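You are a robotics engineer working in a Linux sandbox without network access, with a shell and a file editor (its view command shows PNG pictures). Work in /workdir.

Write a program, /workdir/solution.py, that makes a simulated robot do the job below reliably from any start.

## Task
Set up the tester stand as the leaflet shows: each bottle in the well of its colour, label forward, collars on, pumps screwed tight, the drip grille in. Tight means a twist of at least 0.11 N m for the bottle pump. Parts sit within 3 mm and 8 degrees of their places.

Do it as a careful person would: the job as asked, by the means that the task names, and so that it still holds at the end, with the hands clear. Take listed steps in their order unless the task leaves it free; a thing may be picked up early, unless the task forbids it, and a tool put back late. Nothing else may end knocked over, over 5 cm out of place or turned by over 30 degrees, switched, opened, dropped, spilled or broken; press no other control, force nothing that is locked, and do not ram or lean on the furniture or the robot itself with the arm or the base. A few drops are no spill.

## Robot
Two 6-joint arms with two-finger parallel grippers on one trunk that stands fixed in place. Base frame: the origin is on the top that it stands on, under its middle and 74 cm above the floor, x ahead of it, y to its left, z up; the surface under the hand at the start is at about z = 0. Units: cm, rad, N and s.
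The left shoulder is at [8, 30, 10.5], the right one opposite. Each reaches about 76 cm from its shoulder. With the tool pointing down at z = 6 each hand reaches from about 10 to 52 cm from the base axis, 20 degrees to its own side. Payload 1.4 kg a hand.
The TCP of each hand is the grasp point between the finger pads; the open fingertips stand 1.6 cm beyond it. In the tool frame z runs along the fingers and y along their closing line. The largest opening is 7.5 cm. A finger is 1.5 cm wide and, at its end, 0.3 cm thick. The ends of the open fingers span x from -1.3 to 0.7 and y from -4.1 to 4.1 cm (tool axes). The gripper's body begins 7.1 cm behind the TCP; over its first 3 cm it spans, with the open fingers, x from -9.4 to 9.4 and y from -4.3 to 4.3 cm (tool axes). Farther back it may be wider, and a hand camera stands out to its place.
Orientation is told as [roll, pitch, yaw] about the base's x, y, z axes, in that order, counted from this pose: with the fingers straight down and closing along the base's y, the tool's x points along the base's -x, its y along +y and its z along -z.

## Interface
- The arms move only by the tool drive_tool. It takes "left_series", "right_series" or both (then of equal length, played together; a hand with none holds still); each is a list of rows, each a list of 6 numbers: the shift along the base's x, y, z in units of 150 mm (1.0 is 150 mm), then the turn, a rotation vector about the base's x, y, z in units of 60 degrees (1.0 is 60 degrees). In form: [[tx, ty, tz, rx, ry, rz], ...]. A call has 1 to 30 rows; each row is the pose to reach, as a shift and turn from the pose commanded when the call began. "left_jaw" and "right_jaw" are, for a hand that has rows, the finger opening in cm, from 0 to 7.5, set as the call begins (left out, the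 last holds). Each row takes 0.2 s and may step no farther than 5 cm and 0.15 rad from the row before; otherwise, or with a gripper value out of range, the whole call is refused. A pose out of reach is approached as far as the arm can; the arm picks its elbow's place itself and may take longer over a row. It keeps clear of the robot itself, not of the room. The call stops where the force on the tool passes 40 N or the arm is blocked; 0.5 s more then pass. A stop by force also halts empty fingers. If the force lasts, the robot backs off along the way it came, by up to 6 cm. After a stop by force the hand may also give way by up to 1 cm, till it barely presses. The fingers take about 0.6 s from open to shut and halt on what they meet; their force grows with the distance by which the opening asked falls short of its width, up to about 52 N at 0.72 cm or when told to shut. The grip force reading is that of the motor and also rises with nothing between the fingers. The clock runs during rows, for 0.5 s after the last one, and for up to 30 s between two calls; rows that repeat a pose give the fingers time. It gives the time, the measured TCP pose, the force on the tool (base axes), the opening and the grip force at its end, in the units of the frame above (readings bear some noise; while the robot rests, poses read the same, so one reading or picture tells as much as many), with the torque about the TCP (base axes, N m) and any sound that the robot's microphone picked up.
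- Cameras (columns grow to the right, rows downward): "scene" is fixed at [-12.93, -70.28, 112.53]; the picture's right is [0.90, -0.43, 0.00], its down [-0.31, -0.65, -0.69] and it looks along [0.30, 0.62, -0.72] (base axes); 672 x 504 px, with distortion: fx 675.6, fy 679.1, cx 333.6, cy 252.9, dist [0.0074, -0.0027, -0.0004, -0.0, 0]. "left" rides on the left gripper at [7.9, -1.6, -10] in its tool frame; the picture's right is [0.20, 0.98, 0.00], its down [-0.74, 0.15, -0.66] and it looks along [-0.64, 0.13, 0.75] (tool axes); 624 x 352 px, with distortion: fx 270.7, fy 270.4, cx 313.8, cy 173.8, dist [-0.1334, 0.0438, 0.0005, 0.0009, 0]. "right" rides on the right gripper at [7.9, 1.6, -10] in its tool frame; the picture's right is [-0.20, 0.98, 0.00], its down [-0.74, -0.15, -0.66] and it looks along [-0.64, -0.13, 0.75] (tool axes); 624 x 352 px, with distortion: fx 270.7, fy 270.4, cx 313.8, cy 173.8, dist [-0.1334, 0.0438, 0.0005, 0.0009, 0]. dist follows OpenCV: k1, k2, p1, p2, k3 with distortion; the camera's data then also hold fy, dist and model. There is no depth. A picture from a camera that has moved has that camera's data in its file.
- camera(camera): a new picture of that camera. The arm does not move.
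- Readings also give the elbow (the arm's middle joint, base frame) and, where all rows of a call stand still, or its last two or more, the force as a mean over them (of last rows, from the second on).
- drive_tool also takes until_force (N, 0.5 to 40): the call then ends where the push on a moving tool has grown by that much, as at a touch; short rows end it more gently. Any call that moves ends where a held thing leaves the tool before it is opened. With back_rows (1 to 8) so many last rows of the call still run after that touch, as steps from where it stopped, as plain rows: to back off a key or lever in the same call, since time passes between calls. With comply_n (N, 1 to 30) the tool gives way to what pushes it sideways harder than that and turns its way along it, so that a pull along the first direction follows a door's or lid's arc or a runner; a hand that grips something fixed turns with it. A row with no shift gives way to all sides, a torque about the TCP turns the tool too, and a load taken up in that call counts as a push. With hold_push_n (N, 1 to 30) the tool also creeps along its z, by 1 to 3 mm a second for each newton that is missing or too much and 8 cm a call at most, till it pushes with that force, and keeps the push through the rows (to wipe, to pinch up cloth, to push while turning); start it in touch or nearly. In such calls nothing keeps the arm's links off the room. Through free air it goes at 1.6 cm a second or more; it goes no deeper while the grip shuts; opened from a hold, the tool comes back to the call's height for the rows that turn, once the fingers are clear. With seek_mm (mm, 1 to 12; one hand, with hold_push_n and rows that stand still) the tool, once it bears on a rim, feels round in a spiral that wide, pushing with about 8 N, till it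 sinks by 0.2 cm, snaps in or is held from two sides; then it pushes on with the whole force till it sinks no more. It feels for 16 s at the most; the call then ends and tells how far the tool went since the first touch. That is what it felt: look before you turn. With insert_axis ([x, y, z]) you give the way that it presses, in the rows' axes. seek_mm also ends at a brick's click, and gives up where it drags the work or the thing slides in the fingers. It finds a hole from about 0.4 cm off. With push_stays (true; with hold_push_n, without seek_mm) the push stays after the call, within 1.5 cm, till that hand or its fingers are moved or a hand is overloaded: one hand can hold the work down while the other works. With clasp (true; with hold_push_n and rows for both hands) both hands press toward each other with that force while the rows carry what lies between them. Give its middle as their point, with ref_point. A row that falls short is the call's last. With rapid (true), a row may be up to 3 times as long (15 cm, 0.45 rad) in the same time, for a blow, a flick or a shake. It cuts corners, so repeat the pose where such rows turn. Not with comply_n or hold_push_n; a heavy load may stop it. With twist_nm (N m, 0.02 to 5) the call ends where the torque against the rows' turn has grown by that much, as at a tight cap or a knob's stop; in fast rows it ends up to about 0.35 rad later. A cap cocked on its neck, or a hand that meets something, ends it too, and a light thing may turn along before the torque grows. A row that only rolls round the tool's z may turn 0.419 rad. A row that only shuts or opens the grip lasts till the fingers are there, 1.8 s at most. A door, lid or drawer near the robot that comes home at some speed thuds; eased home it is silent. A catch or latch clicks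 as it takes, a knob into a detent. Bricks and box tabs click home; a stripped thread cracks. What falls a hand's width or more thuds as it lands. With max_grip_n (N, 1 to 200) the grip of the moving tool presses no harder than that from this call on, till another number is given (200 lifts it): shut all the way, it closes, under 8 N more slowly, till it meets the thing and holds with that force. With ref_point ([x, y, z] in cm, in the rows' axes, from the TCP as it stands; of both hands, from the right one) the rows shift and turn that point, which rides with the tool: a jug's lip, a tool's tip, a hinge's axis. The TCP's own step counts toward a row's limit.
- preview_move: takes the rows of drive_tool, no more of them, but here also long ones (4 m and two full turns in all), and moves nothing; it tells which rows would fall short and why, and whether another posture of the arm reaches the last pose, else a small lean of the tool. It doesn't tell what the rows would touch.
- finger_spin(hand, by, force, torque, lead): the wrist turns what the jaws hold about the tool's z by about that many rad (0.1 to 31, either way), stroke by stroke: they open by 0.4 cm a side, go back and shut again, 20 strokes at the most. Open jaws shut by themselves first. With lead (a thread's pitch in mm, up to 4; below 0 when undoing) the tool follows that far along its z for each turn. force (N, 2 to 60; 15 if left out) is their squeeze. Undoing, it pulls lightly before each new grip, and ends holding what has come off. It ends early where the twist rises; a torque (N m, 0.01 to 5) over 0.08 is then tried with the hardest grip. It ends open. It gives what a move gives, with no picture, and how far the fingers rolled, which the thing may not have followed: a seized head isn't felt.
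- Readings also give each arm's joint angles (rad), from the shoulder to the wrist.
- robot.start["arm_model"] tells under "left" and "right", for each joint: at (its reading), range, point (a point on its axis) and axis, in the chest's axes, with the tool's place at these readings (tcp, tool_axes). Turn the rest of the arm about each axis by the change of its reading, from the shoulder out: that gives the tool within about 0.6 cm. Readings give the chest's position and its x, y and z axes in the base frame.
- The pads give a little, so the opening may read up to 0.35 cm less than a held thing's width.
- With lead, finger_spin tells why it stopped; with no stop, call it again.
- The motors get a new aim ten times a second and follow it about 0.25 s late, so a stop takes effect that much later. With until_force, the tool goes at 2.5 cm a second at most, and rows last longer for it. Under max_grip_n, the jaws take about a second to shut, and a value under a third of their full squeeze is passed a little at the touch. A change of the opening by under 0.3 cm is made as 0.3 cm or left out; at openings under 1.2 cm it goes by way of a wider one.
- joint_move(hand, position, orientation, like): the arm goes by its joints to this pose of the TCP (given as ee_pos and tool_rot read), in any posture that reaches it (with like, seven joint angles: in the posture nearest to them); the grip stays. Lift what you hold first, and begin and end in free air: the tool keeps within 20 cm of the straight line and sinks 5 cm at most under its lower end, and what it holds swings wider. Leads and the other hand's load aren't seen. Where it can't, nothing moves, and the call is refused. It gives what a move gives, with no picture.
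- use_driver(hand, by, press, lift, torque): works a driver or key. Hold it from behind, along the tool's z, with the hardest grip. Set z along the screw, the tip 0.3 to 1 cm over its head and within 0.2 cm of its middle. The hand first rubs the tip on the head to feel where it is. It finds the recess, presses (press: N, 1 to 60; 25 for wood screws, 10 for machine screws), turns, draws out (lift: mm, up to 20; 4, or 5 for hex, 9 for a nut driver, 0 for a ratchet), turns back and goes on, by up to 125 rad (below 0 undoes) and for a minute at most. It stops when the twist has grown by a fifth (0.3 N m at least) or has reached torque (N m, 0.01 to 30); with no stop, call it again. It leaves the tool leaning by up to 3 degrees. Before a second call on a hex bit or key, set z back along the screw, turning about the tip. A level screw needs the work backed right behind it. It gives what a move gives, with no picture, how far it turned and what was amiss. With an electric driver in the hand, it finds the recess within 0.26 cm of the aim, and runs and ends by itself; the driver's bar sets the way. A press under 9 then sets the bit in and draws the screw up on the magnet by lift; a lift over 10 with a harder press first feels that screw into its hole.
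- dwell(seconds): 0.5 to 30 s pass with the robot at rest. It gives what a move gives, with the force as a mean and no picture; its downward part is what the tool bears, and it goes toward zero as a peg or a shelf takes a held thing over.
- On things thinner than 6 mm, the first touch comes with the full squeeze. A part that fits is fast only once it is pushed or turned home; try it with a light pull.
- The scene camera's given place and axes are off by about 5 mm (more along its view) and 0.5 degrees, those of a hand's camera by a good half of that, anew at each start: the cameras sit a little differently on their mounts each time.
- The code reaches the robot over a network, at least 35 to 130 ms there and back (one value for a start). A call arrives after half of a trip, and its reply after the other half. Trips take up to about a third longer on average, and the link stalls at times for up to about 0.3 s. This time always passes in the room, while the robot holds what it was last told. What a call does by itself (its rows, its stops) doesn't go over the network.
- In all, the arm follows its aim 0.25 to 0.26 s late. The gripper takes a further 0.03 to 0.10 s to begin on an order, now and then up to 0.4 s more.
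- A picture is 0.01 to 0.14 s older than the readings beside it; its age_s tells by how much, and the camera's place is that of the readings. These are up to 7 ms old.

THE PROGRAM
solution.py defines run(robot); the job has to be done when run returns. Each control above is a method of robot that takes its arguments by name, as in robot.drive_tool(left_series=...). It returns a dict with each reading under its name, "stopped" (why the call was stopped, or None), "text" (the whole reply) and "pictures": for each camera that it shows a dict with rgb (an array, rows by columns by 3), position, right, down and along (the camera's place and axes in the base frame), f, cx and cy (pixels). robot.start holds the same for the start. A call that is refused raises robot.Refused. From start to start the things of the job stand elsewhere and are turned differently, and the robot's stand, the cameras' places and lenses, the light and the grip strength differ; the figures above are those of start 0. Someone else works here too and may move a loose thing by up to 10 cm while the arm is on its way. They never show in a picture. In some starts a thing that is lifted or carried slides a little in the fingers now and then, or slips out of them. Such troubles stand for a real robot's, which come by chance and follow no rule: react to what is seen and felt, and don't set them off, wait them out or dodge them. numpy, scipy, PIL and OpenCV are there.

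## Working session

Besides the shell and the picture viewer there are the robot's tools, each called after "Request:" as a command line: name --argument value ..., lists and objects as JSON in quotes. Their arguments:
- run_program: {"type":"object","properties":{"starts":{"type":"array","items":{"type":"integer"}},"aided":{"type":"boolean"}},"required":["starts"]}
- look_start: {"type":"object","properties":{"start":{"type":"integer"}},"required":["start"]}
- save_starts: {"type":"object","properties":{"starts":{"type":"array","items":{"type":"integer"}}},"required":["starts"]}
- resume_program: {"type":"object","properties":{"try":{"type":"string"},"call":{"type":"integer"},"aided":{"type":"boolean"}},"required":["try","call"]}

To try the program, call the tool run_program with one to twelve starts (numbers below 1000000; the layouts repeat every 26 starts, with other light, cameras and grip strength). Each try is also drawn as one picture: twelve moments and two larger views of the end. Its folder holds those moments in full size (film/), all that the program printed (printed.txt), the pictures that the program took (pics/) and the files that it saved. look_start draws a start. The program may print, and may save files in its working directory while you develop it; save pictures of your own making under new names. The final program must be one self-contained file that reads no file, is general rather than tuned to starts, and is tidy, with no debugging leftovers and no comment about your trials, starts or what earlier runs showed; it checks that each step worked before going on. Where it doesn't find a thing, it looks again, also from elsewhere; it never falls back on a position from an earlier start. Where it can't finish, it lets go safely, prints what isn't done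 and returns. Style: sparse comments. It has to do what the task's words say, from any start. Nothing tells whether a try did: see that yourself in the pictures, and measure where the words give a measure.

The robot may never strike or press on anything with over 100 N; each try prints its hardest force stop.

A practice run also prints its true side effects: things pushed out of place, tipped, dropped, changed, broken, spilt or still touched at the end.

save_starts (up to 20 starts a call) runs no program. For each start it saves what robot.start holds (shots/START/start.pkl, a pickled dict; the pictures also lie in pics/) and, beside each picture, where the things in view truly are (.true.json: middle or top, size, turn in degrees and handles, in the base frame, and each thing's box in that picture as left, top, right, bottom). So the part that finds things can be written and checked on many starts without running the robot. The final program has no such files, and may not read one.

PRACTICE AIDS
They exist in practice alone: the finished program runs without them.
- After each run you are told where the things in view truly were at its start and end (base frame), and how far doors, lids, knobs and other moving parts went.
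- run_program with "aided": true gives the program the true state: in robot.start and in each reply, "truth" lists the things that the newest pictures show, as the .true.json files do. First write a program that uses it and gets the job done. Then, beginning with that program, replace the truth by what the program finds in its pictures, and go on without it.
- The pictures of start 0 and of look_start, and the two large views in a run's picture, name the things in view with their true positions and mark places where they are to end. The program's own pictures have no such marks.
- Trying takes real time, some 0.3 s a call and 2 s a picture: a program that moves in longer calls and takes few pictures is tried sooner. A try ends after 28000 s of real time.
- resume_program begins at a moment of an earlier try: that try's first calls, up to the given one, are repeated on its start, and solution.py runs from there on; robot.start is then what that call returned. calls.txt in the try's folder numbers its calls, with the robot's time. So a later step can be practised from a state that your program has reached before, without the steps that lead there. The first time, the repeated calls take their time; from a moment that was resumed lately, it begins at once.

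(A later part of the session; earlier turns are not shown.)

```bash
cd /workdir/dev; ls -la; wc -l p*.py; cat mk.sh; cat p8.py
```

```text
total 401252
drwxr-xr-x 3 agent agent      4096 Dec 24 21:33 .
drwxr-xr-x 7 agent agent      4096 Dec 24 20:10 ..
-rw-r--r-- 1 agent agent       828 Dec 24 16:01 a1.py
-rw-r--r-- 1 agent agent      2145 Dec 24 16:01 a2.py
-rw-r--r-- 1 agent agent      1503 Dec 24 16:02 a3.py
-rw-r--r-- 1 agent agent      2103 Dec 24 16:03 a4.py
-rw-r--r-- 1 agent agent      2263 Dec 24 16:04 a4b.py
-rw-r--r-- 1 agent agent       679 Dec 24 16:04 a5.py
-rw-r--r-- 1 agent agent       776 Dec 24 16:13 a6.py
-rw-r--r-- 1 agent agent       664 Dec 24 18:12 b1.py
-rw-r--r-- 1 agent agent       858 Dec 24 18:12 b2.py
-rw-r--r-- 1 agent agent       456 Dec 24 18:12 b3.py
-rw-r--r-- 1 agent agent      2003 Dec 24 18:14 b4.py
-rw-r--r-- 1 agent agent      1093 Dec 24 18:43 b5.py
-rw-r--r-- 1 agent agent      1186 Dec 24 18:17 b6.py
-rw-r--r-- 1 agent agent       710 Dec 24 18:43 b7.py
-rw-r--r-- 1 agent agent      1253 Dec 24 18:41 b8.py
-rw-r--r-- 1 agent agent      1214 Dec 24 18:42 b9.py
-rw-r--r-- 1 agent agent      3349 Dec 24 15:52 ba0.py
drwxr-xr-x 2 agent agent      4096 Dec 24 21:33 bak19
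-rw-r--r-- 1 agent agent      1745 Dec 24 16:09 c1.py
-rw-r--r-- 1 agent agent       481 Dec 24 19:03 c2.py
-rw-r--r-- 1 agent agent       239 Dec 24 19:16 c3.py
-rw-r--r-- 1 agent agent      1739 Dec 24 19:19 c4.py
-rw-r--r-- 1 agent agent       570 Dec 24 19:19 c5.py
-rw-r--r-- 1 agent agent       747 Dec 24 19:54 c6.py
-rw-r--r-- 1 agent agent       518 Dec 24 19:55 c7.py
-rw-r--r-- 1 agent agent       784 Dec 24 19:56 c8.py
-rw-r--r-- 1 agent agent       700 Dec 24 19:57 c9.py
-rw-r--r-- 1 agent agent   2659968 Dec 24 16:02 cal.pkl
-rw-r--r-- 1 agent agent 407687196 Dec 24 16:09 cal2.pkl
-rw-r--r-- 1 agent agent      1439 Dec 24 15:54 col.py
-rw-r--r-- 1 agent agent      1425 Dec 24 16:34 d1.py
-rw-r--r-- 1 agent agent      3367 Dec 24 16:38 d2.py
-rw-r--r-- 1 agent agent      5054 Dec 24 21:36 dv.py
-rw-r--r-- 1 agent agent      6954 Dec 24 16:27 e1.py
-rw-r--r-- 1 agent agent       473 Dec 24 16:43 e2.py
-rw-r--r-- 1 agent agent      2821 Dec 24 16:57 e3.py
-rw-r--r-- 1 agent agent      2128 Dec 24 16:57 e4.py
-rw-r--r-- 1 agent agent       294 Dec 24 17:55 e5.py
-rw-r--r-- 1 agent agent       618 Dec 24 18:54 e6.py
-rw-r--r-- 1 agent agent       488 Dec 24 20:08 e7.py
-rw-r--r-- 1 agent agent      1885 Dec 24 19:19 e8.py
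-rw-r--r-- 1 agent agent       255 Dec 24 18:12 ed.py
-rw-r--r-- 1 agent agent      1029 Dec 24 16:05 f1.py
-rw-r--r-- 1 agent agent      3057 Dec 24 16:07 f2.py
-rw-r--r-- 1 agent agent     16892 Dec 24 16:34 fix.pkl
-rw-r--r-- 1 agent agent      1401 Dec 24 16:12 g1.py
-rw-r--r-- 1 agent agent       859 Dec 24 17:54 g2.py
-rw-r--r-- 1 agent agent       774 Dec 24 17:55 g3.py
-rw-r--r-- 1 agent agent      2349 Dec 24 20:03 h1.py
-rw-r--r-- 1 agent agent       650 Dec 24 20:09 h2.py
-rw-r--r-- 1 agent agent       763 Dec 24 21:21 ins.py
-rw-r--r-- 1 agent agent       463 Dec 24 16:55 k1.py
-rw-r--r-- 1 agent agent       930 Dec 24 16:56 k2.py
-rw-r--r-- 1 agent agent       819 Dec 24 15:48 kin0.py
-rw-r--r-- 1 agent agent      2766 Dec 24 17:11 lib.py
-rw-r--r-- 1 agent agent       998 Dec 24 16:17 m1.py
-rw-r--r-- 1 agent agent      1817 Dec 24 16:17 m2.py
-rw-r--r-- 1 agent agent      1201 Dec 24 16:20 m3.py
-rw-r--r-- 1 agent agent      1407 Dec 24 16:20 m4.py
-rw-r--r-- 1 agent agent       644 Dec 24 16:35 m5.py
-rwxr-xr-x 1 agent agent       219 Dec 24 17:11 mk.sh
-rw-r--r-- 1 agent agent       715 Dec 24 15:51 mont.py
-rw-r--r-- 1 agent agent       892 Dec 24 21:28 n1.py
-rw-r--r-- 1 agent agent      1935 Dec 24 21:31 n2.py
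-rw-r--r-- 1 agent agent      1226 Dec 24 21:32 n3.py
-rw-r--r-- 1 agent agent      1006 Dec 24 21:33 n4.py
-rw-r--r-- 1 agent agent       617 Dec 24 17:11 o1.py
-rw-r--r-- 1 agent agent       746 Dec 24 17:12 o2.py
-rw-r--r-- 1 agent agent      5989 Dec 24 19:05 p0.py
-rw-r--r-- 1 agent agent     16346 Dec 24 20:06 p1.py
-rw-r--r-- 1 agent agent     16656 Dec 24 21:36 p2.py
-rw-r--r-- 1 agent agent      6280 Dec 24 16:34 p3.py
-rw-r--r-- 1 agent agent     11702 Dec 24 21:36 p4.py
-rw-r--r-- 1 agent agent     15075 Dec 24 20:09 p5.py
-rw-r--r-- 1 agent agent     10513 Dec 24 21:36 p6.py
-rw-r--r-- 1 agent agent     18094 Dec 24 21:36 p7.py
-rw-r--r-- 1 agent agent      9356 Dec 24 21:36 p8.py
-rw-r--r-- 1 agent agent     10109 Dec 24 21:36 p9.py
-rw-r--r-- 1 agent agent      6742 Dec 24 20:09 pa.py
-rw-r--r-- 1 agent agent     10463 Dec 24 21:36 pb.py
-rw-r--r-- 1 agent agent       984 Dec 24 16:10 s1.py
-rw-r--r-- 1 agent agent      2697 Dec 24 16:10 s2.py
-rw-r--r-- 1 agent agent       624 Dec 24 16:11 s3.py
-rw-r--r-- 1 agent agent       555 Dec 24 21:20 sl.py
-rw-r--r-- 1 agent agent      2484 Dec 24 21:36 st.py
-rw-r--r-- 1 agent agent      4334 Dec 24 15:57 stands.pkl
-rw-r--r-- 1 agent agent       894 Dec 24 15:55 t1.py
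-rw-r--r-- 1 agent agent      2192 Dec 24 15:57 t2.py
-rw-r--r-- 1 agent agent       415 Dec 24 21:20 tb.py
-rw-r--r-- 1 agent agent      1128 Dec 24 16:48 tr.py
-rw-r--r-- 1 agent agent      2777 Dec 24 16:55 u.py
-rw-r--r-- 1 agent agent      1581 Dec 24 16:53 v.py
-rw-r--r-- 1 agent agent      1221 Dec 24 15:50 x0.py
-rw-r--r-- 1 agent agent      1632 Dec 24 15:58 x1.py
   191 p0.py
   319 p1.py
   368 p2.py
   118 p3.py
   246 p4.py
   240 p5.py
   187 p6.py
   298 p7.py
   155 p8.py
   183 p9.py
   121 pa.py
   221 pb.py
  2647 total
#!/bin/sh
cd /workdir/dev; cat p[0-9a-c].py > ../solution.py; for f in "$@"; do echo >> ../solution.py; echo >> ../solution.py; cat $f >> ../solution.py; done; python -m py_compile ../solution.py; rm -rf ../__pycache__


# ---------------------------------------------------------------- planning moves

# grip is the tool's pose in the thing's frame, target the thing's pose in the stand's frame
Move = namedtuple("Move", "cost thing arm grip opening width target final")
LIFT, HOP = 3.5 * EZ, 3.0
# things are put down only well within the table's edges: this part of it, in the stand's frame
WORKPLACE = np.array([(-48, -31), (46, 24)])


def stations(thing, tools, rise):
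    """The tool at the thing, backed off it, and lifting it."""
    return np.array([tools, tools @ pose((0, 0, -thing.BACK)), shifted(tools, rise)])


def reach(arm, thing, tools, rise):
    """The postures at the stations, and what it costs to be so near the joints' ends."""
    q, margin = arm.solve(stations(thing, tools, rise))
    margin = np.where(np.abs(q - q[0]).max((0, -1)) < 1.0, margin.min(0), -1)
    return q, np.where(margin > 0.05, 0.12 / np.maximum(margin, 0.01) + 0.3 * np.maximum(np.abs(q[0, ..., 4]) - 0.9, 0), np.inf)


def tightness(room, q, opening, leeway):
    """What it costs to have so little room at the stations, and something between the camera and the fingers."""
    balls, gap = gripper_balls(room.hand, opening), np.full(q.shape[1], FAR)
    for postures in (q[0], q[1], (q[0] + q[1]) / 2, q[2], (q[0] + q[2]) / 2):
        free = gap > 0.1
        gap[free] = np.minimum(gap[free], room.clearance(postures[free], balls, 0.75) + leeway[free])
    sight = np.linspace(balls[-1] * (1, 1, 1, 0.5), (0, 0, 4.5, 0), 8)[1:-2]
    blind = room.gaps(moved_balls(forward(room.hand, q[1]), sight)) < 0
    return np.where(gap > 0.1, 0.8 / np.clip(gap, 0.1, 1.5) - 0.53 + 3 * blind, np.inf)


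def chain_costs(costs, stops, taking, lying, holding):
    """The least costs, from given ones on, of having a thing lie at each place and of having it in each hold."""
    for _ in range(3):
        holding = np.minimum(holding, (lying[:, None] + costs).min(0) + taking)
        lying = np.minimum(lying, (holding + costs).min(1) + stops)
    return lying, holding


class Planner(Lookout):
    """Chooses arms and grips, and spots on the table where a thing is put down to be taken anew."""

    def holder(self, thing):
        return next((arm for arm in self.arms.values() if arm.load is thing), None)

    def loose(self, *without):
        return [thing for thing in self.standing(self.stand, *self.fixtures, *without) if not thing.seated]

    def gaps(self, thing, places, others):
        """How far the thing would be from the others at each place."""
        points = carry(places, thing.skin)
        return Room(None, others, []).gaps(np.concatenate([points, 0 * points[..., :1]], -1))

    def spots(self, thing, count):
        """Free places on the bare table, and what each costs for being near other things."""
        cells = self.cells[self.random.integers(len(self.cells), size=6 * count)]
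        cells = cells + self.random.uniform(-1.7, 1.7, cells.shape)
        holder, rests = self.holder(thing), np.array([thing.resting(), thing.laid_down()])
        as_it_is = 1.0 if holder and holder.setbacks > 5 else 0.5 * (isinstance(thing, Bottle) and thing.tilt > 1.2)
        rests = rests[(self.random.random(len(cells)) < as_it_is).astype(int)]
        places = hinge(2, self.random.uniform(-PI, PI, len(cells)), cells * (1, 1, 0)) @ rests
        points = carry(places, thing.skin[::1 + len(thing.skin) // 16])
        local = carry(inv(self.stand.pose), points)[..., :2]
        out = np.array([norm(points[..., :2] - base[:2]) for base in (*BASES.values(), MAST[0])])
        reaches = out[:2].mean(2).min(0)
        keep = np.flatnonzero(self.is_bare(points).all(1) & (out.min((0, 2)) > 11) & (reaches < 54)
                              & ((local > WORKPLACE[0]) & (local < WORKPLACE[1])).all((1, 2)))[:3 * count]
        gaps = self.gaps(thing, places[keep], self.standing(thing))
        costs = 0.8 * (FAR - gaps) + 0.15 * np.maximum(reaches[keep] - 42, 0)
        if holder and holder.setbacks > 2:
            costs += 0.2 * norm(places[keep, :2, 3] - holder.tool[:2, 3])
        return places[keep][gaps > 1.2][:count], costs[gaps > 1.2][:count]

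    def first_move(self, thing, seats, spots, spot_costs, aside):
        """The first move of the cheapest chain to a seat; room for the hand is checked only where a good chain needs it."""
        holder, arms, grips = self.holder(thing), list(self.arms.values()), thing.grips()
        if holder:
            grips = Grips(*map(np.concatenate, zip(with_openings(inv(holder.grip)[None], holder.width, np.zeros(1)), grips)))
        places, count = np.r_[[thing.pose], seats, spots], len(grips.cost)
        sizes = 1, len(seats), len(spots)
        rises = np.repeat([self.way_out(thing), thing.hover * EZ, LIFT], sizes, 0)[:, None]
        tools = shifted(places, np.outer(np.repeat([0, 0.3, 0], sizes), EZ))[:, None] @ grips.tool
        q, costs = zip(*(reach(arm, thing, tools, rises) for arm in arms))
        q, costs = np.concatenate(q, 2), np.concatenate(costs, 1)
        costs[1:1 + len(seats)] += np.tile(thing.seat_costs(grips.tool), 2)
        for arm, tool in thing.tried:
            costs[0].reshape(2, -1)[arms.index(arm)] += 4 * np.exp(-(norm(displacement(tool, tools[0]) / np.repeat([3, 0.4], 3))) ** 2)
        rooms = [self.room(arm, thing, alone=True) for arm in arms]
        taking = np.tile(HOP + grips.cost, 2)
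        stops = np.r_[np.inf, np.full(len(seats), np.inf), spot_costs]
        start, held = np.repeat([np.inf if holder else 0, np.inf, np.inf], sizes), np.full(2 * count, np.inf)
        if holder:
            held[arms.index(holder) * count + np.arange(2)] = grips.cost[:2]
        ends = np.repeat([np.inf, 0, 20 if aside else np.inf], sizes)
        known = np.isinf(costs)
        for _ in range(60):
            before, into = chain_costs(costs, stops, taking, start, held)
            after, onward = chain_costs(costs, stops, taking, ends, np.full(2 * count, np.inf))
            after[1:1 + len(seats)] = np.inf if aside else 0
            first = held if holder else costs[0] + taking
            totals = first + costs + after[:, None]
            i, j = np.unravel_index(totals.argmin(), totals.shape)
            if np.isinf(totals[i, j]):
                return None
            through = costs + np.minimum(before[:, None] + onward, into + after[:, None])
            through[0, j] = through[i, j] = 0
            through[known] = np.inf
            if through.min() > totals[i, j] + 1e-6 or (known[[0, i], j].all() and i <= len(seats)):
                break
            rows, holds = np.unravel_index(np.argsort(through, axis=None)[:min(150, np.isfinite(through).sum())], costs.shape)
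            known[rows, holds] = True
            for side, opening in set(zip(holds // count, grips.opening[holds % count])):
                own = (holds // count == side) & (grips.opening[holds % count] == opening)
                for level, daring, part in ((self.level(thing), thing.daring, own & (rows == 0)), (0.0, 0.0, own & (rows > 0))):
                    rooms[side].ground = level
                    costs[rows[part], holds[part]] += tightness(rooms[side], q[:, rows[part], holds[part]], opening,
                                                                daring + 0.35 * np.isfinite(held[holds[part]]))
        else:
            return None
        return Move(totals[i, j], thing, arms[j // count], *(column[j % count] for column in (grips.tool, grips.opening, grips.width)),
                    inv(self.stand.pose) @ places[i], i <= len(seats))

    def level(self, thing):
        """The table's height as the pictures of a thing on it give it."""
        return min(carry(thing.pose, thing.skin)[:, 2].min(), 0.0)

    def way_out(self, thing):
        """The shift that brings the thing free: upward, or sideways from under the rack."""
        if isinstance(thing, Pump) and thing.tilt < 0.5 and thing.pose[2, 3] > 6:
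            return thing.hover * EZ
        if self.gaps(thing, shifted(thing.pose, LIFT)[None], self.fixtures)[0] > -0.7:
            return LIFT
        shifts = np.concatenate([circle(radius, 0.5, 24) for radius in range(2, 12)])
        places = shifted(thing.pose, shifts)
        gaps = np.minimum(self.gaps(thing, places, self.fixtures), 0.7) + np.minimum(self.gaps(thing, places, self.standing(thing)), 0)
        return shifts[np.argmax(gaps - 0.1 * norm(shifts))]

    def plan(self, thing, seats, aside=False):
        """A move that brings the thing to one of the seats or nearer to it; aside, only to a spot where it can wait."""
        others = self.loose(thing)
        if not aside:
            seats = seats[self.gaps(thing, seats, others) > 0.25]
        if not len(seats):
            return None
        move = None if aside else self.first_move(thing, seats, seats[:0], [], aside)
        for _ in range(2):
            if move is None or (move.final and move.cost > (6 if self.holder(thing) else 6 + HOP)):
                move = self.first_move(thing, seats, *self.spots(thing, 110000 // len(thing.grips().cost)), aside) or move
        if move and not self.holder(thing):
            covered = self.gaps(thing, shifted(thing.pose, np.outer([1.0, 2.0, 3.0], EZ)), others).min() < -0.1
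            move = move._replace(cost=move.cost + 6 * covered + 2 * thing.failures)
        return move
```

```bash
cd /workdir/dev; cat p2.py; cat st.py
```

```text
# ---------------------------------------------------------------- the things

Solid = namedtuple("Solid", "frame half radius")


def block(x, y, low, high, radius=0.0, at=np.eye(4)):
    """An upright box with half sizes x and y, its upright edges rounded."""
    return Solid(at @ pose((0, 0, (low + high) / 2)), np.array([x, y, (high - low) / 2]), radius)


def drum(radius, low, high, at=np.eye(4)):
    return block(radius, radius, low, high, radius, at)


def rim(x, y, radius, z, count=24):
    a = (np.arange(count) + 0.5) * 2 * PI / count
    way = np.c_[np.cos(a), np.sin(a)]
    return np.c_[np.sign(way) * (x - radius, y - radius) + radius * way, z + 0 * a]


def octagon(x, y, z, chamfer=0.46):
    return np.r_[grid([-x, x], [chamfer - y, y - chamfer], [z]), grid([chamfer - x, x - chamfer], [-y, y], [z])]


def corners(solid):
    (x, y, z), count = solid.half, 12 if solid.radius else 4
    return carry(solid.frame, np.r_[rim(x, y, solid.radius, -z, count), rim(x, y, solid.radius, z, count)])


# the heights over the seat at which a part meets an opening and at which it is surely in, and the play that it has there
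Gate = namedtuple("Gate", "entry inside play")
Grips = namedtuple("Grips", "tool width opening cost")
PADS = np.array([0.05, 0, 0.72])


def leaning(turns, leans):
    """Tool axes that point down, lean toward the side away from the camera and are turned about the vertical."""
    return rot(np.outer(turns, EZ)) @ TOOL_DOWN @ rot(np.outer(leans, -EY))


def pinching(axes, x, tip):
    """Tool poses with the fingertips' pads over (x, 0) and their lowest corner at the height tip."""
    position = -axes @ (0.05, 0, 1.1) + np.outer(x, EX)
    position[:, 2] = tip - (axes[:, 2] @ np.transpose([(-0.45, 0, 1.55), (0.6, 0, 1.6), (-1.3, 0, 0.3)])).min(1)
    return pose(position, axes)


def with_openings(tool, width, cost):
    width = width + np.zeros(len(tool))
    return Grips(np.r_[tool, tool], np.r_[width, width], np.r_[width + 2.4, width + 1.1], np.r_[cost, cost + 1.5])


class Thing:
    """A part goes to its seat through GATES and is let go at the height RELEASE over it; the open hand stands BACK from it.

    It counts as seated if it then seems no more than ASTRAY beside its seat and PROUD above it.
    """

    SOLIDS, GATES, MARGIN, RELEASE, BACK, SQUEEZE = (), (), 0.0, -0.3, 4.5, 45
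    SPREAD, FINEST, ASTRAY, PROUD = (2.0, 2.0, 0.2, 0.012, 0.012, 0.4), 99, 0.5, 0.45

    def __init__(self, place, colour=None):
        self.pose, self.colour = place, colour
        self.spread, self.merit, self.views = np.diag(np.square(self.SPREAD)), 0.0, []
        self.sure, self.seated, self.failures, self.label, self.tried = False, False, 0, 0.0, []

    def __str__(self):
        return " ".join(filter(None, (self.colour, type(self).__name__.lower())))

    def solids(self, place=None):
        return [s._replace(frame=(self.pose if place is None else place) @ s.frame) for s in self.SOLIDS]

    def variants(self, place):
        """Other poses that look much the same."""
        return []

    def odds(self, place):
        """How natural it is for the thing to rest like that."""
        return 1.0

    def resting(self):
        """Its pose when it is put down on the origin."""
        return np.eye(4)

    def laid_down(self):
        """Its pose when it is put down on the origin just as it is tilted."""
        return pose(-(self.skin @ self.pose[2, :3]).min() * EZ, self.pose[:3, :3])

    def seat_costs(self, tools):
        """How unfit each grip is for putting the thing in its seat."""
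        return np.zeros(len(tools))

    @property
    def centre(self):
        return point(self.pose, self.SOLIDS[0].frame[:3, 3])

    @property
    def hover(self):
        return self.GATES[0].entry + 1.2

    @property
    def daring(self):
        """How much of the margin round the hand is given up for a thing that has proved hard to take."""
        return 0.2 * np.clip(self.failures - 1, 0, 4)

    @property
    def tilt(self):
        return angle_between(self.pose[:3, 2], EZ)

    @cached_property
    def skin(self):
        """Points all over the thing, in its own frame."""
        points = []
        for s in self.SOLIDS:
            if s.radius:
                levels = np.linspace(-s.half[2], s.half[2], 2 + int(s.half[2]))
                local = np.concatenate([rim(*s.half[:2], s.radius, z, 8 if s.radius > 0.5 else 2) for z in levels])
            else:
                local = grid(*[np.linspace(-h, h, 2 + int(h / 1.2)) for h in s.half])
            points.append(carry(s.frame, local))
        return np.concatenate(points)


class Stand(Thing):
    """Its x runs along it to the right and its y to the back."""

    LENGTH, DEPTH, TOP = 16.4, 6.25, 3.2
    WELLS = grid((np.arange(4) - 1.5) * 8.2, [2.76], [0.8])
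    TROUGH = np.array([0, -3.5, 2.6])
    TAGS = grid(WELLS[:, 0], [-0.375], [TOP + 0.04])
    SOLIDS = block(LENGTH, DEPTH, 0, TOP), block(LENGTH + 2.2, 1.4, 0, 0.4)
    colours = ("tag",) * 4

    def draw(self, edges):
        def free(points):
            return (points[:, 2] > self.TOP - 0.01) | ((np.abs(points[:, 1]) > 2) & (points[:, 1] > 0.01 - self.DEPTH))

        edges.outline(corners(self.SOLIDS[0]), "purple", 0.7, keep=free)
        for tag, paint in zip(self.TAGS, self.colours):
            edges.outline(tag + grid([-2.3, 2.3], [-0.445, 0.445], [0]), paint)


class Rack(Thing):
    BESIDE_STAND = flat(32.0, -1.45)
    SOLIDS, MARGIN = (block(7.1, 7.1, 0, 7.9), block(9.4, 1.4, 0, 0.4)), 0.2

    def draw(self, edges):
        edges.outline(corners(self.SOLIDS[0]), "shade", 0.9)
        for hole in grid([-4.23, 4.23], [-4.23, 4.23], [0]):
            edges.outline(circle(0.68, 7.9, 12) + hole, "shade", 0.4, weight=1.5)


class Leaflet(Thing):
    FACE = pose((0, -9.65, 0), rot(-28 * DEG * EX))
    SOLIDS, MARGIN = (block(21, 2.5, 0, 30, at=FACE @ pose((0, 2.5, 0))), block(21, 9.65, 0, 0.3)), 0.7

    def draw(self, edges):
        edges.outline(carry(self.FACE, grid([-21, 21], [0], [0.2, 29.9])), "shine", 1.0)


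class Wall(Thing):
    SOLIDS = (block(150, 20, 0, 100, at=pose((0, 20, 0))),)


class Cartons(Thing):
    """The back corner of the table, where stock is kept."""

    BESIDE_STAND = flat(-55, 33.5)
    SOLIDS, MARGIN = (block(16, 7, 0, 9.5),), 1.0


class Bottle(Thing):
    """It stands on its origin, with the label toward -y."""

    SHOULDER, MOUTH, GATES, BACK = 9.0, 11.4, (Gate(2.4, 0.2, 0.3),), 6.5
    SOLIDS = block(2.3, 1.8, 0, SHOULDER, 0.55), drum(1.1, SHOULDER, MOUTH)
    BODY = np.r_[octagon(2.26, 1.75, 0), octagon(2.26, 1.75, 8.63), octagon(2.0, 1.5, SHOULDER - 0.03)]
    NECK = np.r_[circle(1.04, SHOULDER), circle(1.04, 10.2)]
    THREAD = np.r_[circle(1.08, 10.2), circle(1.08, 11.2), circle(0.93, MOUTH)]
    LABEL = grid([-1.7, 1.7], [-1.75], [2.52, 7.92])

    def draw(self, edges):
        paint, facing = "any " + self.colour, unit(edges.eye - np.outer([5, self.SHOULDER, self.MOUTH], EZ))

        def plain(points):
            return ((points[:, 2] > 2.8) | (not self.seated)) & ((points[:, 2] < 8.9) | (abs(facing[1, 2] - 0.15) > 0.15))

        edges.outline(self.BODY, paint, 0.35, behind=[self.NECK, self.THREAD], keep=plain)
        edges.outline(self.THREAD, paint, 0.2, behind=[self.BODY, self.NECK])
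        edges.outline(self.NECK, paint, 0.2, behind=[self.BODY, self.THREAD])
        if facing[0, 1] < -0.3:
            edges.outline(self.LABEL, paint, 0.5, hole=True, keep=plain)
        if facing[2, 2] > 0.3 and norm(edges.eye) < 60:
            edges.outline(circle(0.8, self.MOUTH), "shade", 0.25)

    def variants(self, place):
        return [place @ flat(0, 0, yaw) for yaw in np.arange(1, 10) * PI / 5]

    def odds(self, place):
        return 1.0 if place[2, 2] > 0.99 else 0.8

    def grips(self):
        turn, lean = grid(np.arange(4) * PI / 2, np.arange(-90, 91, 9) * DEG).T
        narrow = np.abs(np.sin(turn)) < 0.5
        body = with_openings(pose((0, 0, 6.5), leaning(turn, lean)), np.where(narrow, 3.6, 4.6),
                             2 * (lean - 0.35) ** 2 + 0.4 * narrow)
        turn, lean = grid(np.arange(18) * PI / 9, np.array([66, 80]) * DEG).T
        axes = leaning(turn, lean)
        neck = with_openings(pose(10.4 * EZ - axes @ PADS, axes), 2.2, 4 + 0 * turn)
        return Grips(*map(np.concatenate, zip(body, neck)))


class Collar(Thing):
    SOLIDS, GATES, RELEASE = (drum(1.8, 0, 1),), (Gate(2.4, 1.55, 0.2),), 0.25
    SPREAD = (1.5, 1.5, 0.2, 0.02, 0.02, 0.01)
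    OUTSIDE, BORE = np.r_[circle(1.79, 0, 32), circle(1.79, 1, 32)], (circle(1.2, 0, 32), circle(1.2, 1, 32))

    def draw(self, edges):
        edges.outline(self.OUTSIDE, "any yellow", 0.25)
        for ring, other in (self.BORE, self.BORE[::-1]):
            edges.outline(ring, "any yellow", 0.25, inside=[other], hole=True)

    def grips(self):
        turn, lean = grid(np.arange(24) * PI / 12, np.arange(-30, 41, 10) * DEG).T
        return with_openings(pinching(leaning(turn, lean), 0 * turn, 0.1), 3.5, 3.5 * lean ** 2)


class Grille(Thing):
    TOP, SLOTS, GATES = 1.4, np.arange(-13.0, 14), (Gate(0.6, -0.3, 0.22),)
    SPREAD, FINEST, PROUD = (0.3, 0.3, 0.3, 0.012, 0.012, 0.03), 2, 0.33
    SOLIDS = (block(14, 1.8, 0, TOP),)

    def draw(self, edges):
        edges.rectangles(grid(self.SLOTS, [0], [self.TOP]), 0.21, 1.5, "shade")

    def odds(self, place):
        return 1.0 if place[2, 2] > 0.9995 else 0.85

    def grips(self):
        turn, lean, x = grid([0, PI], np.arange(-32, 33, 8) * DEG, [-4, -2, 0, 2, 4]).T
        return with_openings(pinching(leaning(turn, lean), x, 0.65), 3.6, 10 * lean ** 2 + 0.2 * (x - 1.5 * np.cos(turn)) ** 2)


class Pump(Thing):
    """Its origin is under the cap, with the head toward +z and the spout toward +x."""

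    TIP, REST, GATES = -7.1, 10.5, (Gate(8.0, 4.8, 0.6), Gate(0.9, -0.2, 0.22))
    THREAD, wound, tight = 730 * DEG, 0.0, False
    SPREAD, ASTRAY, PROUD = (1.2, 1.2, 0.6, 0.14, 0.14, 0.14), 1.1, 1.4
    SOLIDS = (drum(1.52, 0, 1.85), drum(1.35, 1.85, 4.25), block(0.95, 0.36, 3.35, 4.1, at=pose((2, 0, 0))),
              drum(0.42, -1.6, 0), drum(0.22, TIP, -1.6))
    CAP = np.r_[circle(1.54, 0), circle(1.54, 1.85)]
    HEAD = np.r_[circle(1.35, 2.45), circle(1.35, 3.9), circle(1.05, 4.25)]
    SPOUT = grid([1.2, 2.95], [-0.36, 0.36], [3.35, 4.1])
    HOUSING = np.r_[circle(0.42, 0, 12), circle(0.42, -1.2, 12), circle(0.22, -1.8, 12)]
    TUBE = np.r_[circle(0.22, -2, 12), circle(0.22, TIP + 0.4, 12), circle(0.15, TIP, 12)]

    def draw(self, edges):
        edges.outline(self.CAP, "ink", 0.25, behind=[self.HEAD, self.HOUSING, self.SPOUT])
        edges.outline(self.HEAD, "ink", 0.25, behind=[self.CAP, self.SPOUT])
        edges.outline(self.SPOUT, "ink", 0.2, behind=[self.HEAD, self.CAP])
        if not self.seated:
            paint = "pale" if self.tilt > 0.9 else "grey"
            edges.outline(self.TUBE, paint, 0.3, behind=[self.CAP, self.HEAD, self.HOUSING])
            edges.outline(self.HOUSING, paint, 0.2, behind=[self.CAP, self.HEAD, self.TUBE])
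            if unit(edges.eye)[2] < -0.25 and norm(edges.eye) < 25:
                edges.outline(circle(1.2, 0), "shade", 0.25, behind=[self.HOUSING])

    def variants(self, place):
        return [place @ flat(0, 0, roll) for roll in np.arange(1, 7) * 2 * PI / 7]

    def odds(self, place):
        return 0.82 + 0.18 * math.exp(-0.5 * ((place[2, 3] - 1.65) / 0.5) ** 2 - 0.5 * ((place[2, 2] + 0.06) / 0.12) ** 2)

    def resting(self):
        roll = math.atan2(self.pose[2, 1], self.pose[2, 0]) if self.tilt > 0.5 else PI / 2
        axes = rot(-93 * DEG * EY) @ rot(-math.copysign(min(abs(roll), 1.75), roll) * EZ)
        return pose(1.55 * EZ + axes @ (0, 0, 1.4) * (1, 1, 0), axes)

    def grips(self):
        """By the cap; a pump that lies can also be taken by its tube, to be put down where there is more room."""
        level, lying = math.atan2(self.pose[2, 1], self.pose[2, 0]), self.tilt > 0.5

        def across(rolls, leans, heights):
            side, roll, lean, z = grid([0, PI], np.array(rolls) * DEG, np.array(leans) * DEG, heights).T
            axes = leaning(level + side + roll, lean)
            keep = (axes[:, :2, 2] @ self.pose[2, :2] < 0) | (not lying)
            return pose(np.outer(z, EZ) - axes @ PADS, axes)[keep], roll[keep], lean[keep]

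        tool, roll, lean = across(np.arange(-2, 3) * 10 if lying else np.arange(-4, 5) * 20,
                                  [-102, -90, -78, -64, 46, 55, 64, 73, 82, 91, 102], [0.95])
        end_on = (lean < 0) * np.maximum(1.5, 12 * (lean + 1.65))
        grips = with_openings(tool, 3.04, 14 * roll ** 2 * lying + end_on + 0.5 * (np.abs(lean) - 1.2) ** 2)
        gaps = self.spout_gaps(grips.tool, grips.width)
        grips = grips._replace(cost=grips.cost + 5 * np.maximum(0.6 - gaps, 0))
        grips = Grips(*(column[gaps > 0.33] for column in grips))
        if not lying or not self.failures:
            return grips
        tool, roll, lean = across(np.arange(-3, 4) * 13, [-125, -105, -85, 60, 80, 100, 120], [-3.7, -5.6])
        thin = np.full(len(tool), 0.44)
        tube = tool @ pose(-0.2 * EZ), thin, thin + 1.8, 5 + 4 * roll ** 2 - 0.3 * tool[:, 2, 3]
        return Grips(*map(np.concatenate, zip(grips, tube)))

    def seat_costs(self, tools):
        """Held by its tube it can't be put in, and seen end on only badly."""
        return np.where(point(tools, PADS)[:, 2] < -0.5, np.inf, 8.0 * (np.abs(tools[:, 2, 2]) > 0.47))

    def spout_gaps(self, tools, width):
        """How far the spout is from the fingers' way when they close to that width; tools are in the pump's frame."""
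        x, y, z = carry(inv(tools), grid(np.linspace(1.3, 2.95, 8), [-0.36, 0.36], [3.35, 4.1])).T
        return np.max([width / 2 + 0.25 - np.abs(y), x - 0.8, z - 1.6, 0.78 * (0.81 * z - 1.56 - x)], 0).min(0)


# ---------------------------------------------------------------- the robot's shape

FINGER = np.array([(0.46, 0, 1.6), (0.745, 0.19, 1.35), (0.79, 0.656, -1.41), (0.86, 1.92, -4.6),
                   (-0.47, -0.04, 1.25), (-1.56, -0.05, 0.0), (-3.99, 0.06, -3.0)])
# along a finger: z, its far and near edges in x, its thickness, and the number of balls across it
FINGER_CUTS = ((1.45, -0.5, 0.65, 0.3, 3), (0.8, -1.0, 0.75, 0.36, 3), (0.0, -1.6, 0.8, 0.48, 4),
               (-0.9, -2.3, 0.8, 0.62, 4), (-1.9, -3.1, 0.8, 0.9, 4), (-3.1, -4.1, 0.85, 1.35, 4),
               (-4.5, -5.2, 0.9, 1.9, 4), (-6.0, -7.5, 0.9, 2.4, 4))
LINK_BALLS = {1: [(0, 0, z, 4.2) for z in (8, 14, 20)],
              2: [(3, 0, 3, 6.5)] + [(x, 0, 6, 3.6) for x in (10, 15, 20, 24)],
              3: [(0, 0, 0, 4.5), (7.4, 0, 7, 4), (7.4, 0, 3, 3.6)],
              5: [(0, 0, 0, 3.4), (4, 0, 0, 3.4)]}


def draw_fingers(edges, width):
    for side in (-1, 1):
        ends = (FINGER + (0, width / 2, 0)) * (1, side, 1)
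        for i, j in ((0, 1), (1, 2), (2, 3), (4, 5), (5, 6)):
            z = (ends[i, 2] + ends[j, 2]) / 2
            inner = (-0.3, side * (width / 2 + 0.15), z - 0.5) if i < 4 else (0.7, side * (width / 2 + 0.2), z)
            edges.line(ends[i], ends[j], np.array(inner), "dark", 0.15 if i in (0, 1, 4) else 0.3)


def finger_clouds(width):
    tip = [(0.5, 0, 1.65), (0.8, 0.25, 1.45), (-0.4, 0, 1.5), (-0.4, 0.25, 1.45),
           (0.8, 0, -1.4), (0.8, 0.7, -1.4), (-2.7, 0, -1.4), (-2.7, 0.7, -1.4)]
    root = tip[4:] + [(0.9, 0, -7), (0.9, 2.5, -5.6), (0.9, 2.5, -7), (-7.2, 0, -7), (-7.2, 2.5, -7)]
    return [(np.array(piece) + (0, width / 2, 0)) * (1, side, 1) for piece in (tip, root) for side in (-1, 1)]


def finger_balls(width):
    """Balls (x, y, z, radius) that fill the fingers, in the tool's frame."""
    return np.array([(x, side * (width + thick) / 2, z, thick / 2) for side in (-1, 1)
                     for z, far, near, thick, count in FINGER_CUTS
                     for x in np.linspace(far + thick / 2, near - thick / 2, count)])


def gripper_balls(hand, width):
    balls = [(x, y, -8.4, 1.7) for x in (-7.9, -5.4, -3, -0.6) for y in (-2.9, 0, 2.9)]
    aside = -1.7 if hand == "left" else 1.7
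    balls += [(x, aside * x / 8.6, -11.8, 1.2) for x in (1, 3.5, 6)] + [(8.6, aside, -10.9, 2.0)]
    return np.r_[finger_balls(width), balls]


def moved_balls(frames, balls):
    balls = np.asarray(balls, float)
    centres = carry(frames, balls[:, :3])
    return np.concatenate([centres, np.broadcast_to(balls[:, 3:], centres.shape[:-1] + (1,))], -1)


def arm_balls(hand, q, at_tool):
    frames = links(hand, q)
    return np.concatenate([moved_balls(frames[k], balls) for k, balls in (*LINK_BALLS.items(), (6, at_tool))], -2)
from v import *
class Fake:
    def __init__(s,start): s.start=pickle.load(open('/workdir/shots/%d/start.pkl'%(start%26),'rb')); s.n=0
def state(run,n):
    d,L=runlog(run); r=Job(Fake(int(run.split('start')[1]))); D=pickle.load(open(d+'/s0.pkl','rb'))
    r.calibration.__dict__.update(D['cal']); r.cells,r.scanned,r.bare=D['cells'],D['scanned'],D['bare']
    for h,b in D['blanks'].items(): r.blanks[h]=Picture.__new__(Picture); r.blanks[h].__dict__.update(b)
    l=[l for l in L['pics'] if l['n']<=n][-1]; r.calibration.x=l['x']; th=things(l); r.stand,r.fixtures,r.things=th[0],th[1:4]+[Cartons(th[0].pose@Cartons.BESIDE_STAND)],[t for t in th[4:] if not isinstance(t,Cartons)]; r.stand.colours=D['things'][0][1]['colours']
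    for t in r.things: t.label=1; t.tight=t.seated
    c=[c for c in L['calls'] if c[0]<=n and c[1]=='drive_tool'][-1]
    for h,a in r.arms.items():
        a.read(c[3])
        if h in l['grip']: a.grip=a.seized=l['grip'][h]; a.load=min(r.things,key=lambda t:norm((t.pose-a.tool@a.grip)[:3,3]))
    return r,d,L,l
def desc(m): return m and '%s %s cost %.1f lean %.0f open %.1f %s'%(m.thing,m.arm.hand,m.cost,math.asin(np.clip(-m.grip[2,0],-1,1))/DEG,m.opening,'FINAL' if m.final else 'spot %s'%m.target[:2,3].round())
def why(r,t):
    g=t.grips(); print(t,'at',point(inv(r.stand.pose),t.centre).round(1),'axis',(inv(r.stand.pose)@t.pose)[:3,2].round(2),'spout',(inv(r.stand.pose)@t.pose)[:3,0].round(2),len(g.cost),'grips')
    for a in r.arms.values():
        q,c=reach(a,t,t.pose@g.tool,r.way_out(t)); ok=np.flatnonzero(np.isfinite(c)); room=r.room(a,t,alone=True); room.ground=r.level(t)
        G=np.array([[room.clearance(q[s,k][None],gripper_balls(a.hand,g.opening[k]),.75)[0] for s in range(3)] for k in ok]).reshape(-1,3)
        print(' ',a.hand,len(ok),'reachable;',(G.min(1)>.1).sum() if len(ok) else 0,'free')
        for k in np.argsort(-G.min(1))[:3] if len(ok) else ():
            s=G[k].argmin(); B=arm_balls(a.hand,q[s,ok[k]],gripper_balls(a.hand,g.opening[ok[k]])); W=[(Room(a.hand,[o],[]).gaps(B[None])[0],str(o)) for o in r.standing(t)]
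            print('    lean %.0f open %.1f'%(math.asin(np.clip(-g.tool[ok[k],2,0],-1,1))/DEG,g.opening[ok[k]]),G[k].round(2),[(round(x,2),o) for x,o in sorted(W)[:2]])
if __name__=='__main__':
    r,d,L,l=state(sys.argv[1],int(sys.argv[2]))
    for t in r.loose():
        if t.sure and isinstance(t,r.due()): why(r,t); t0=time.time(); print('  ->',desc(r.move_for(t)),'%.1fs'%(time.time()-t0))
```

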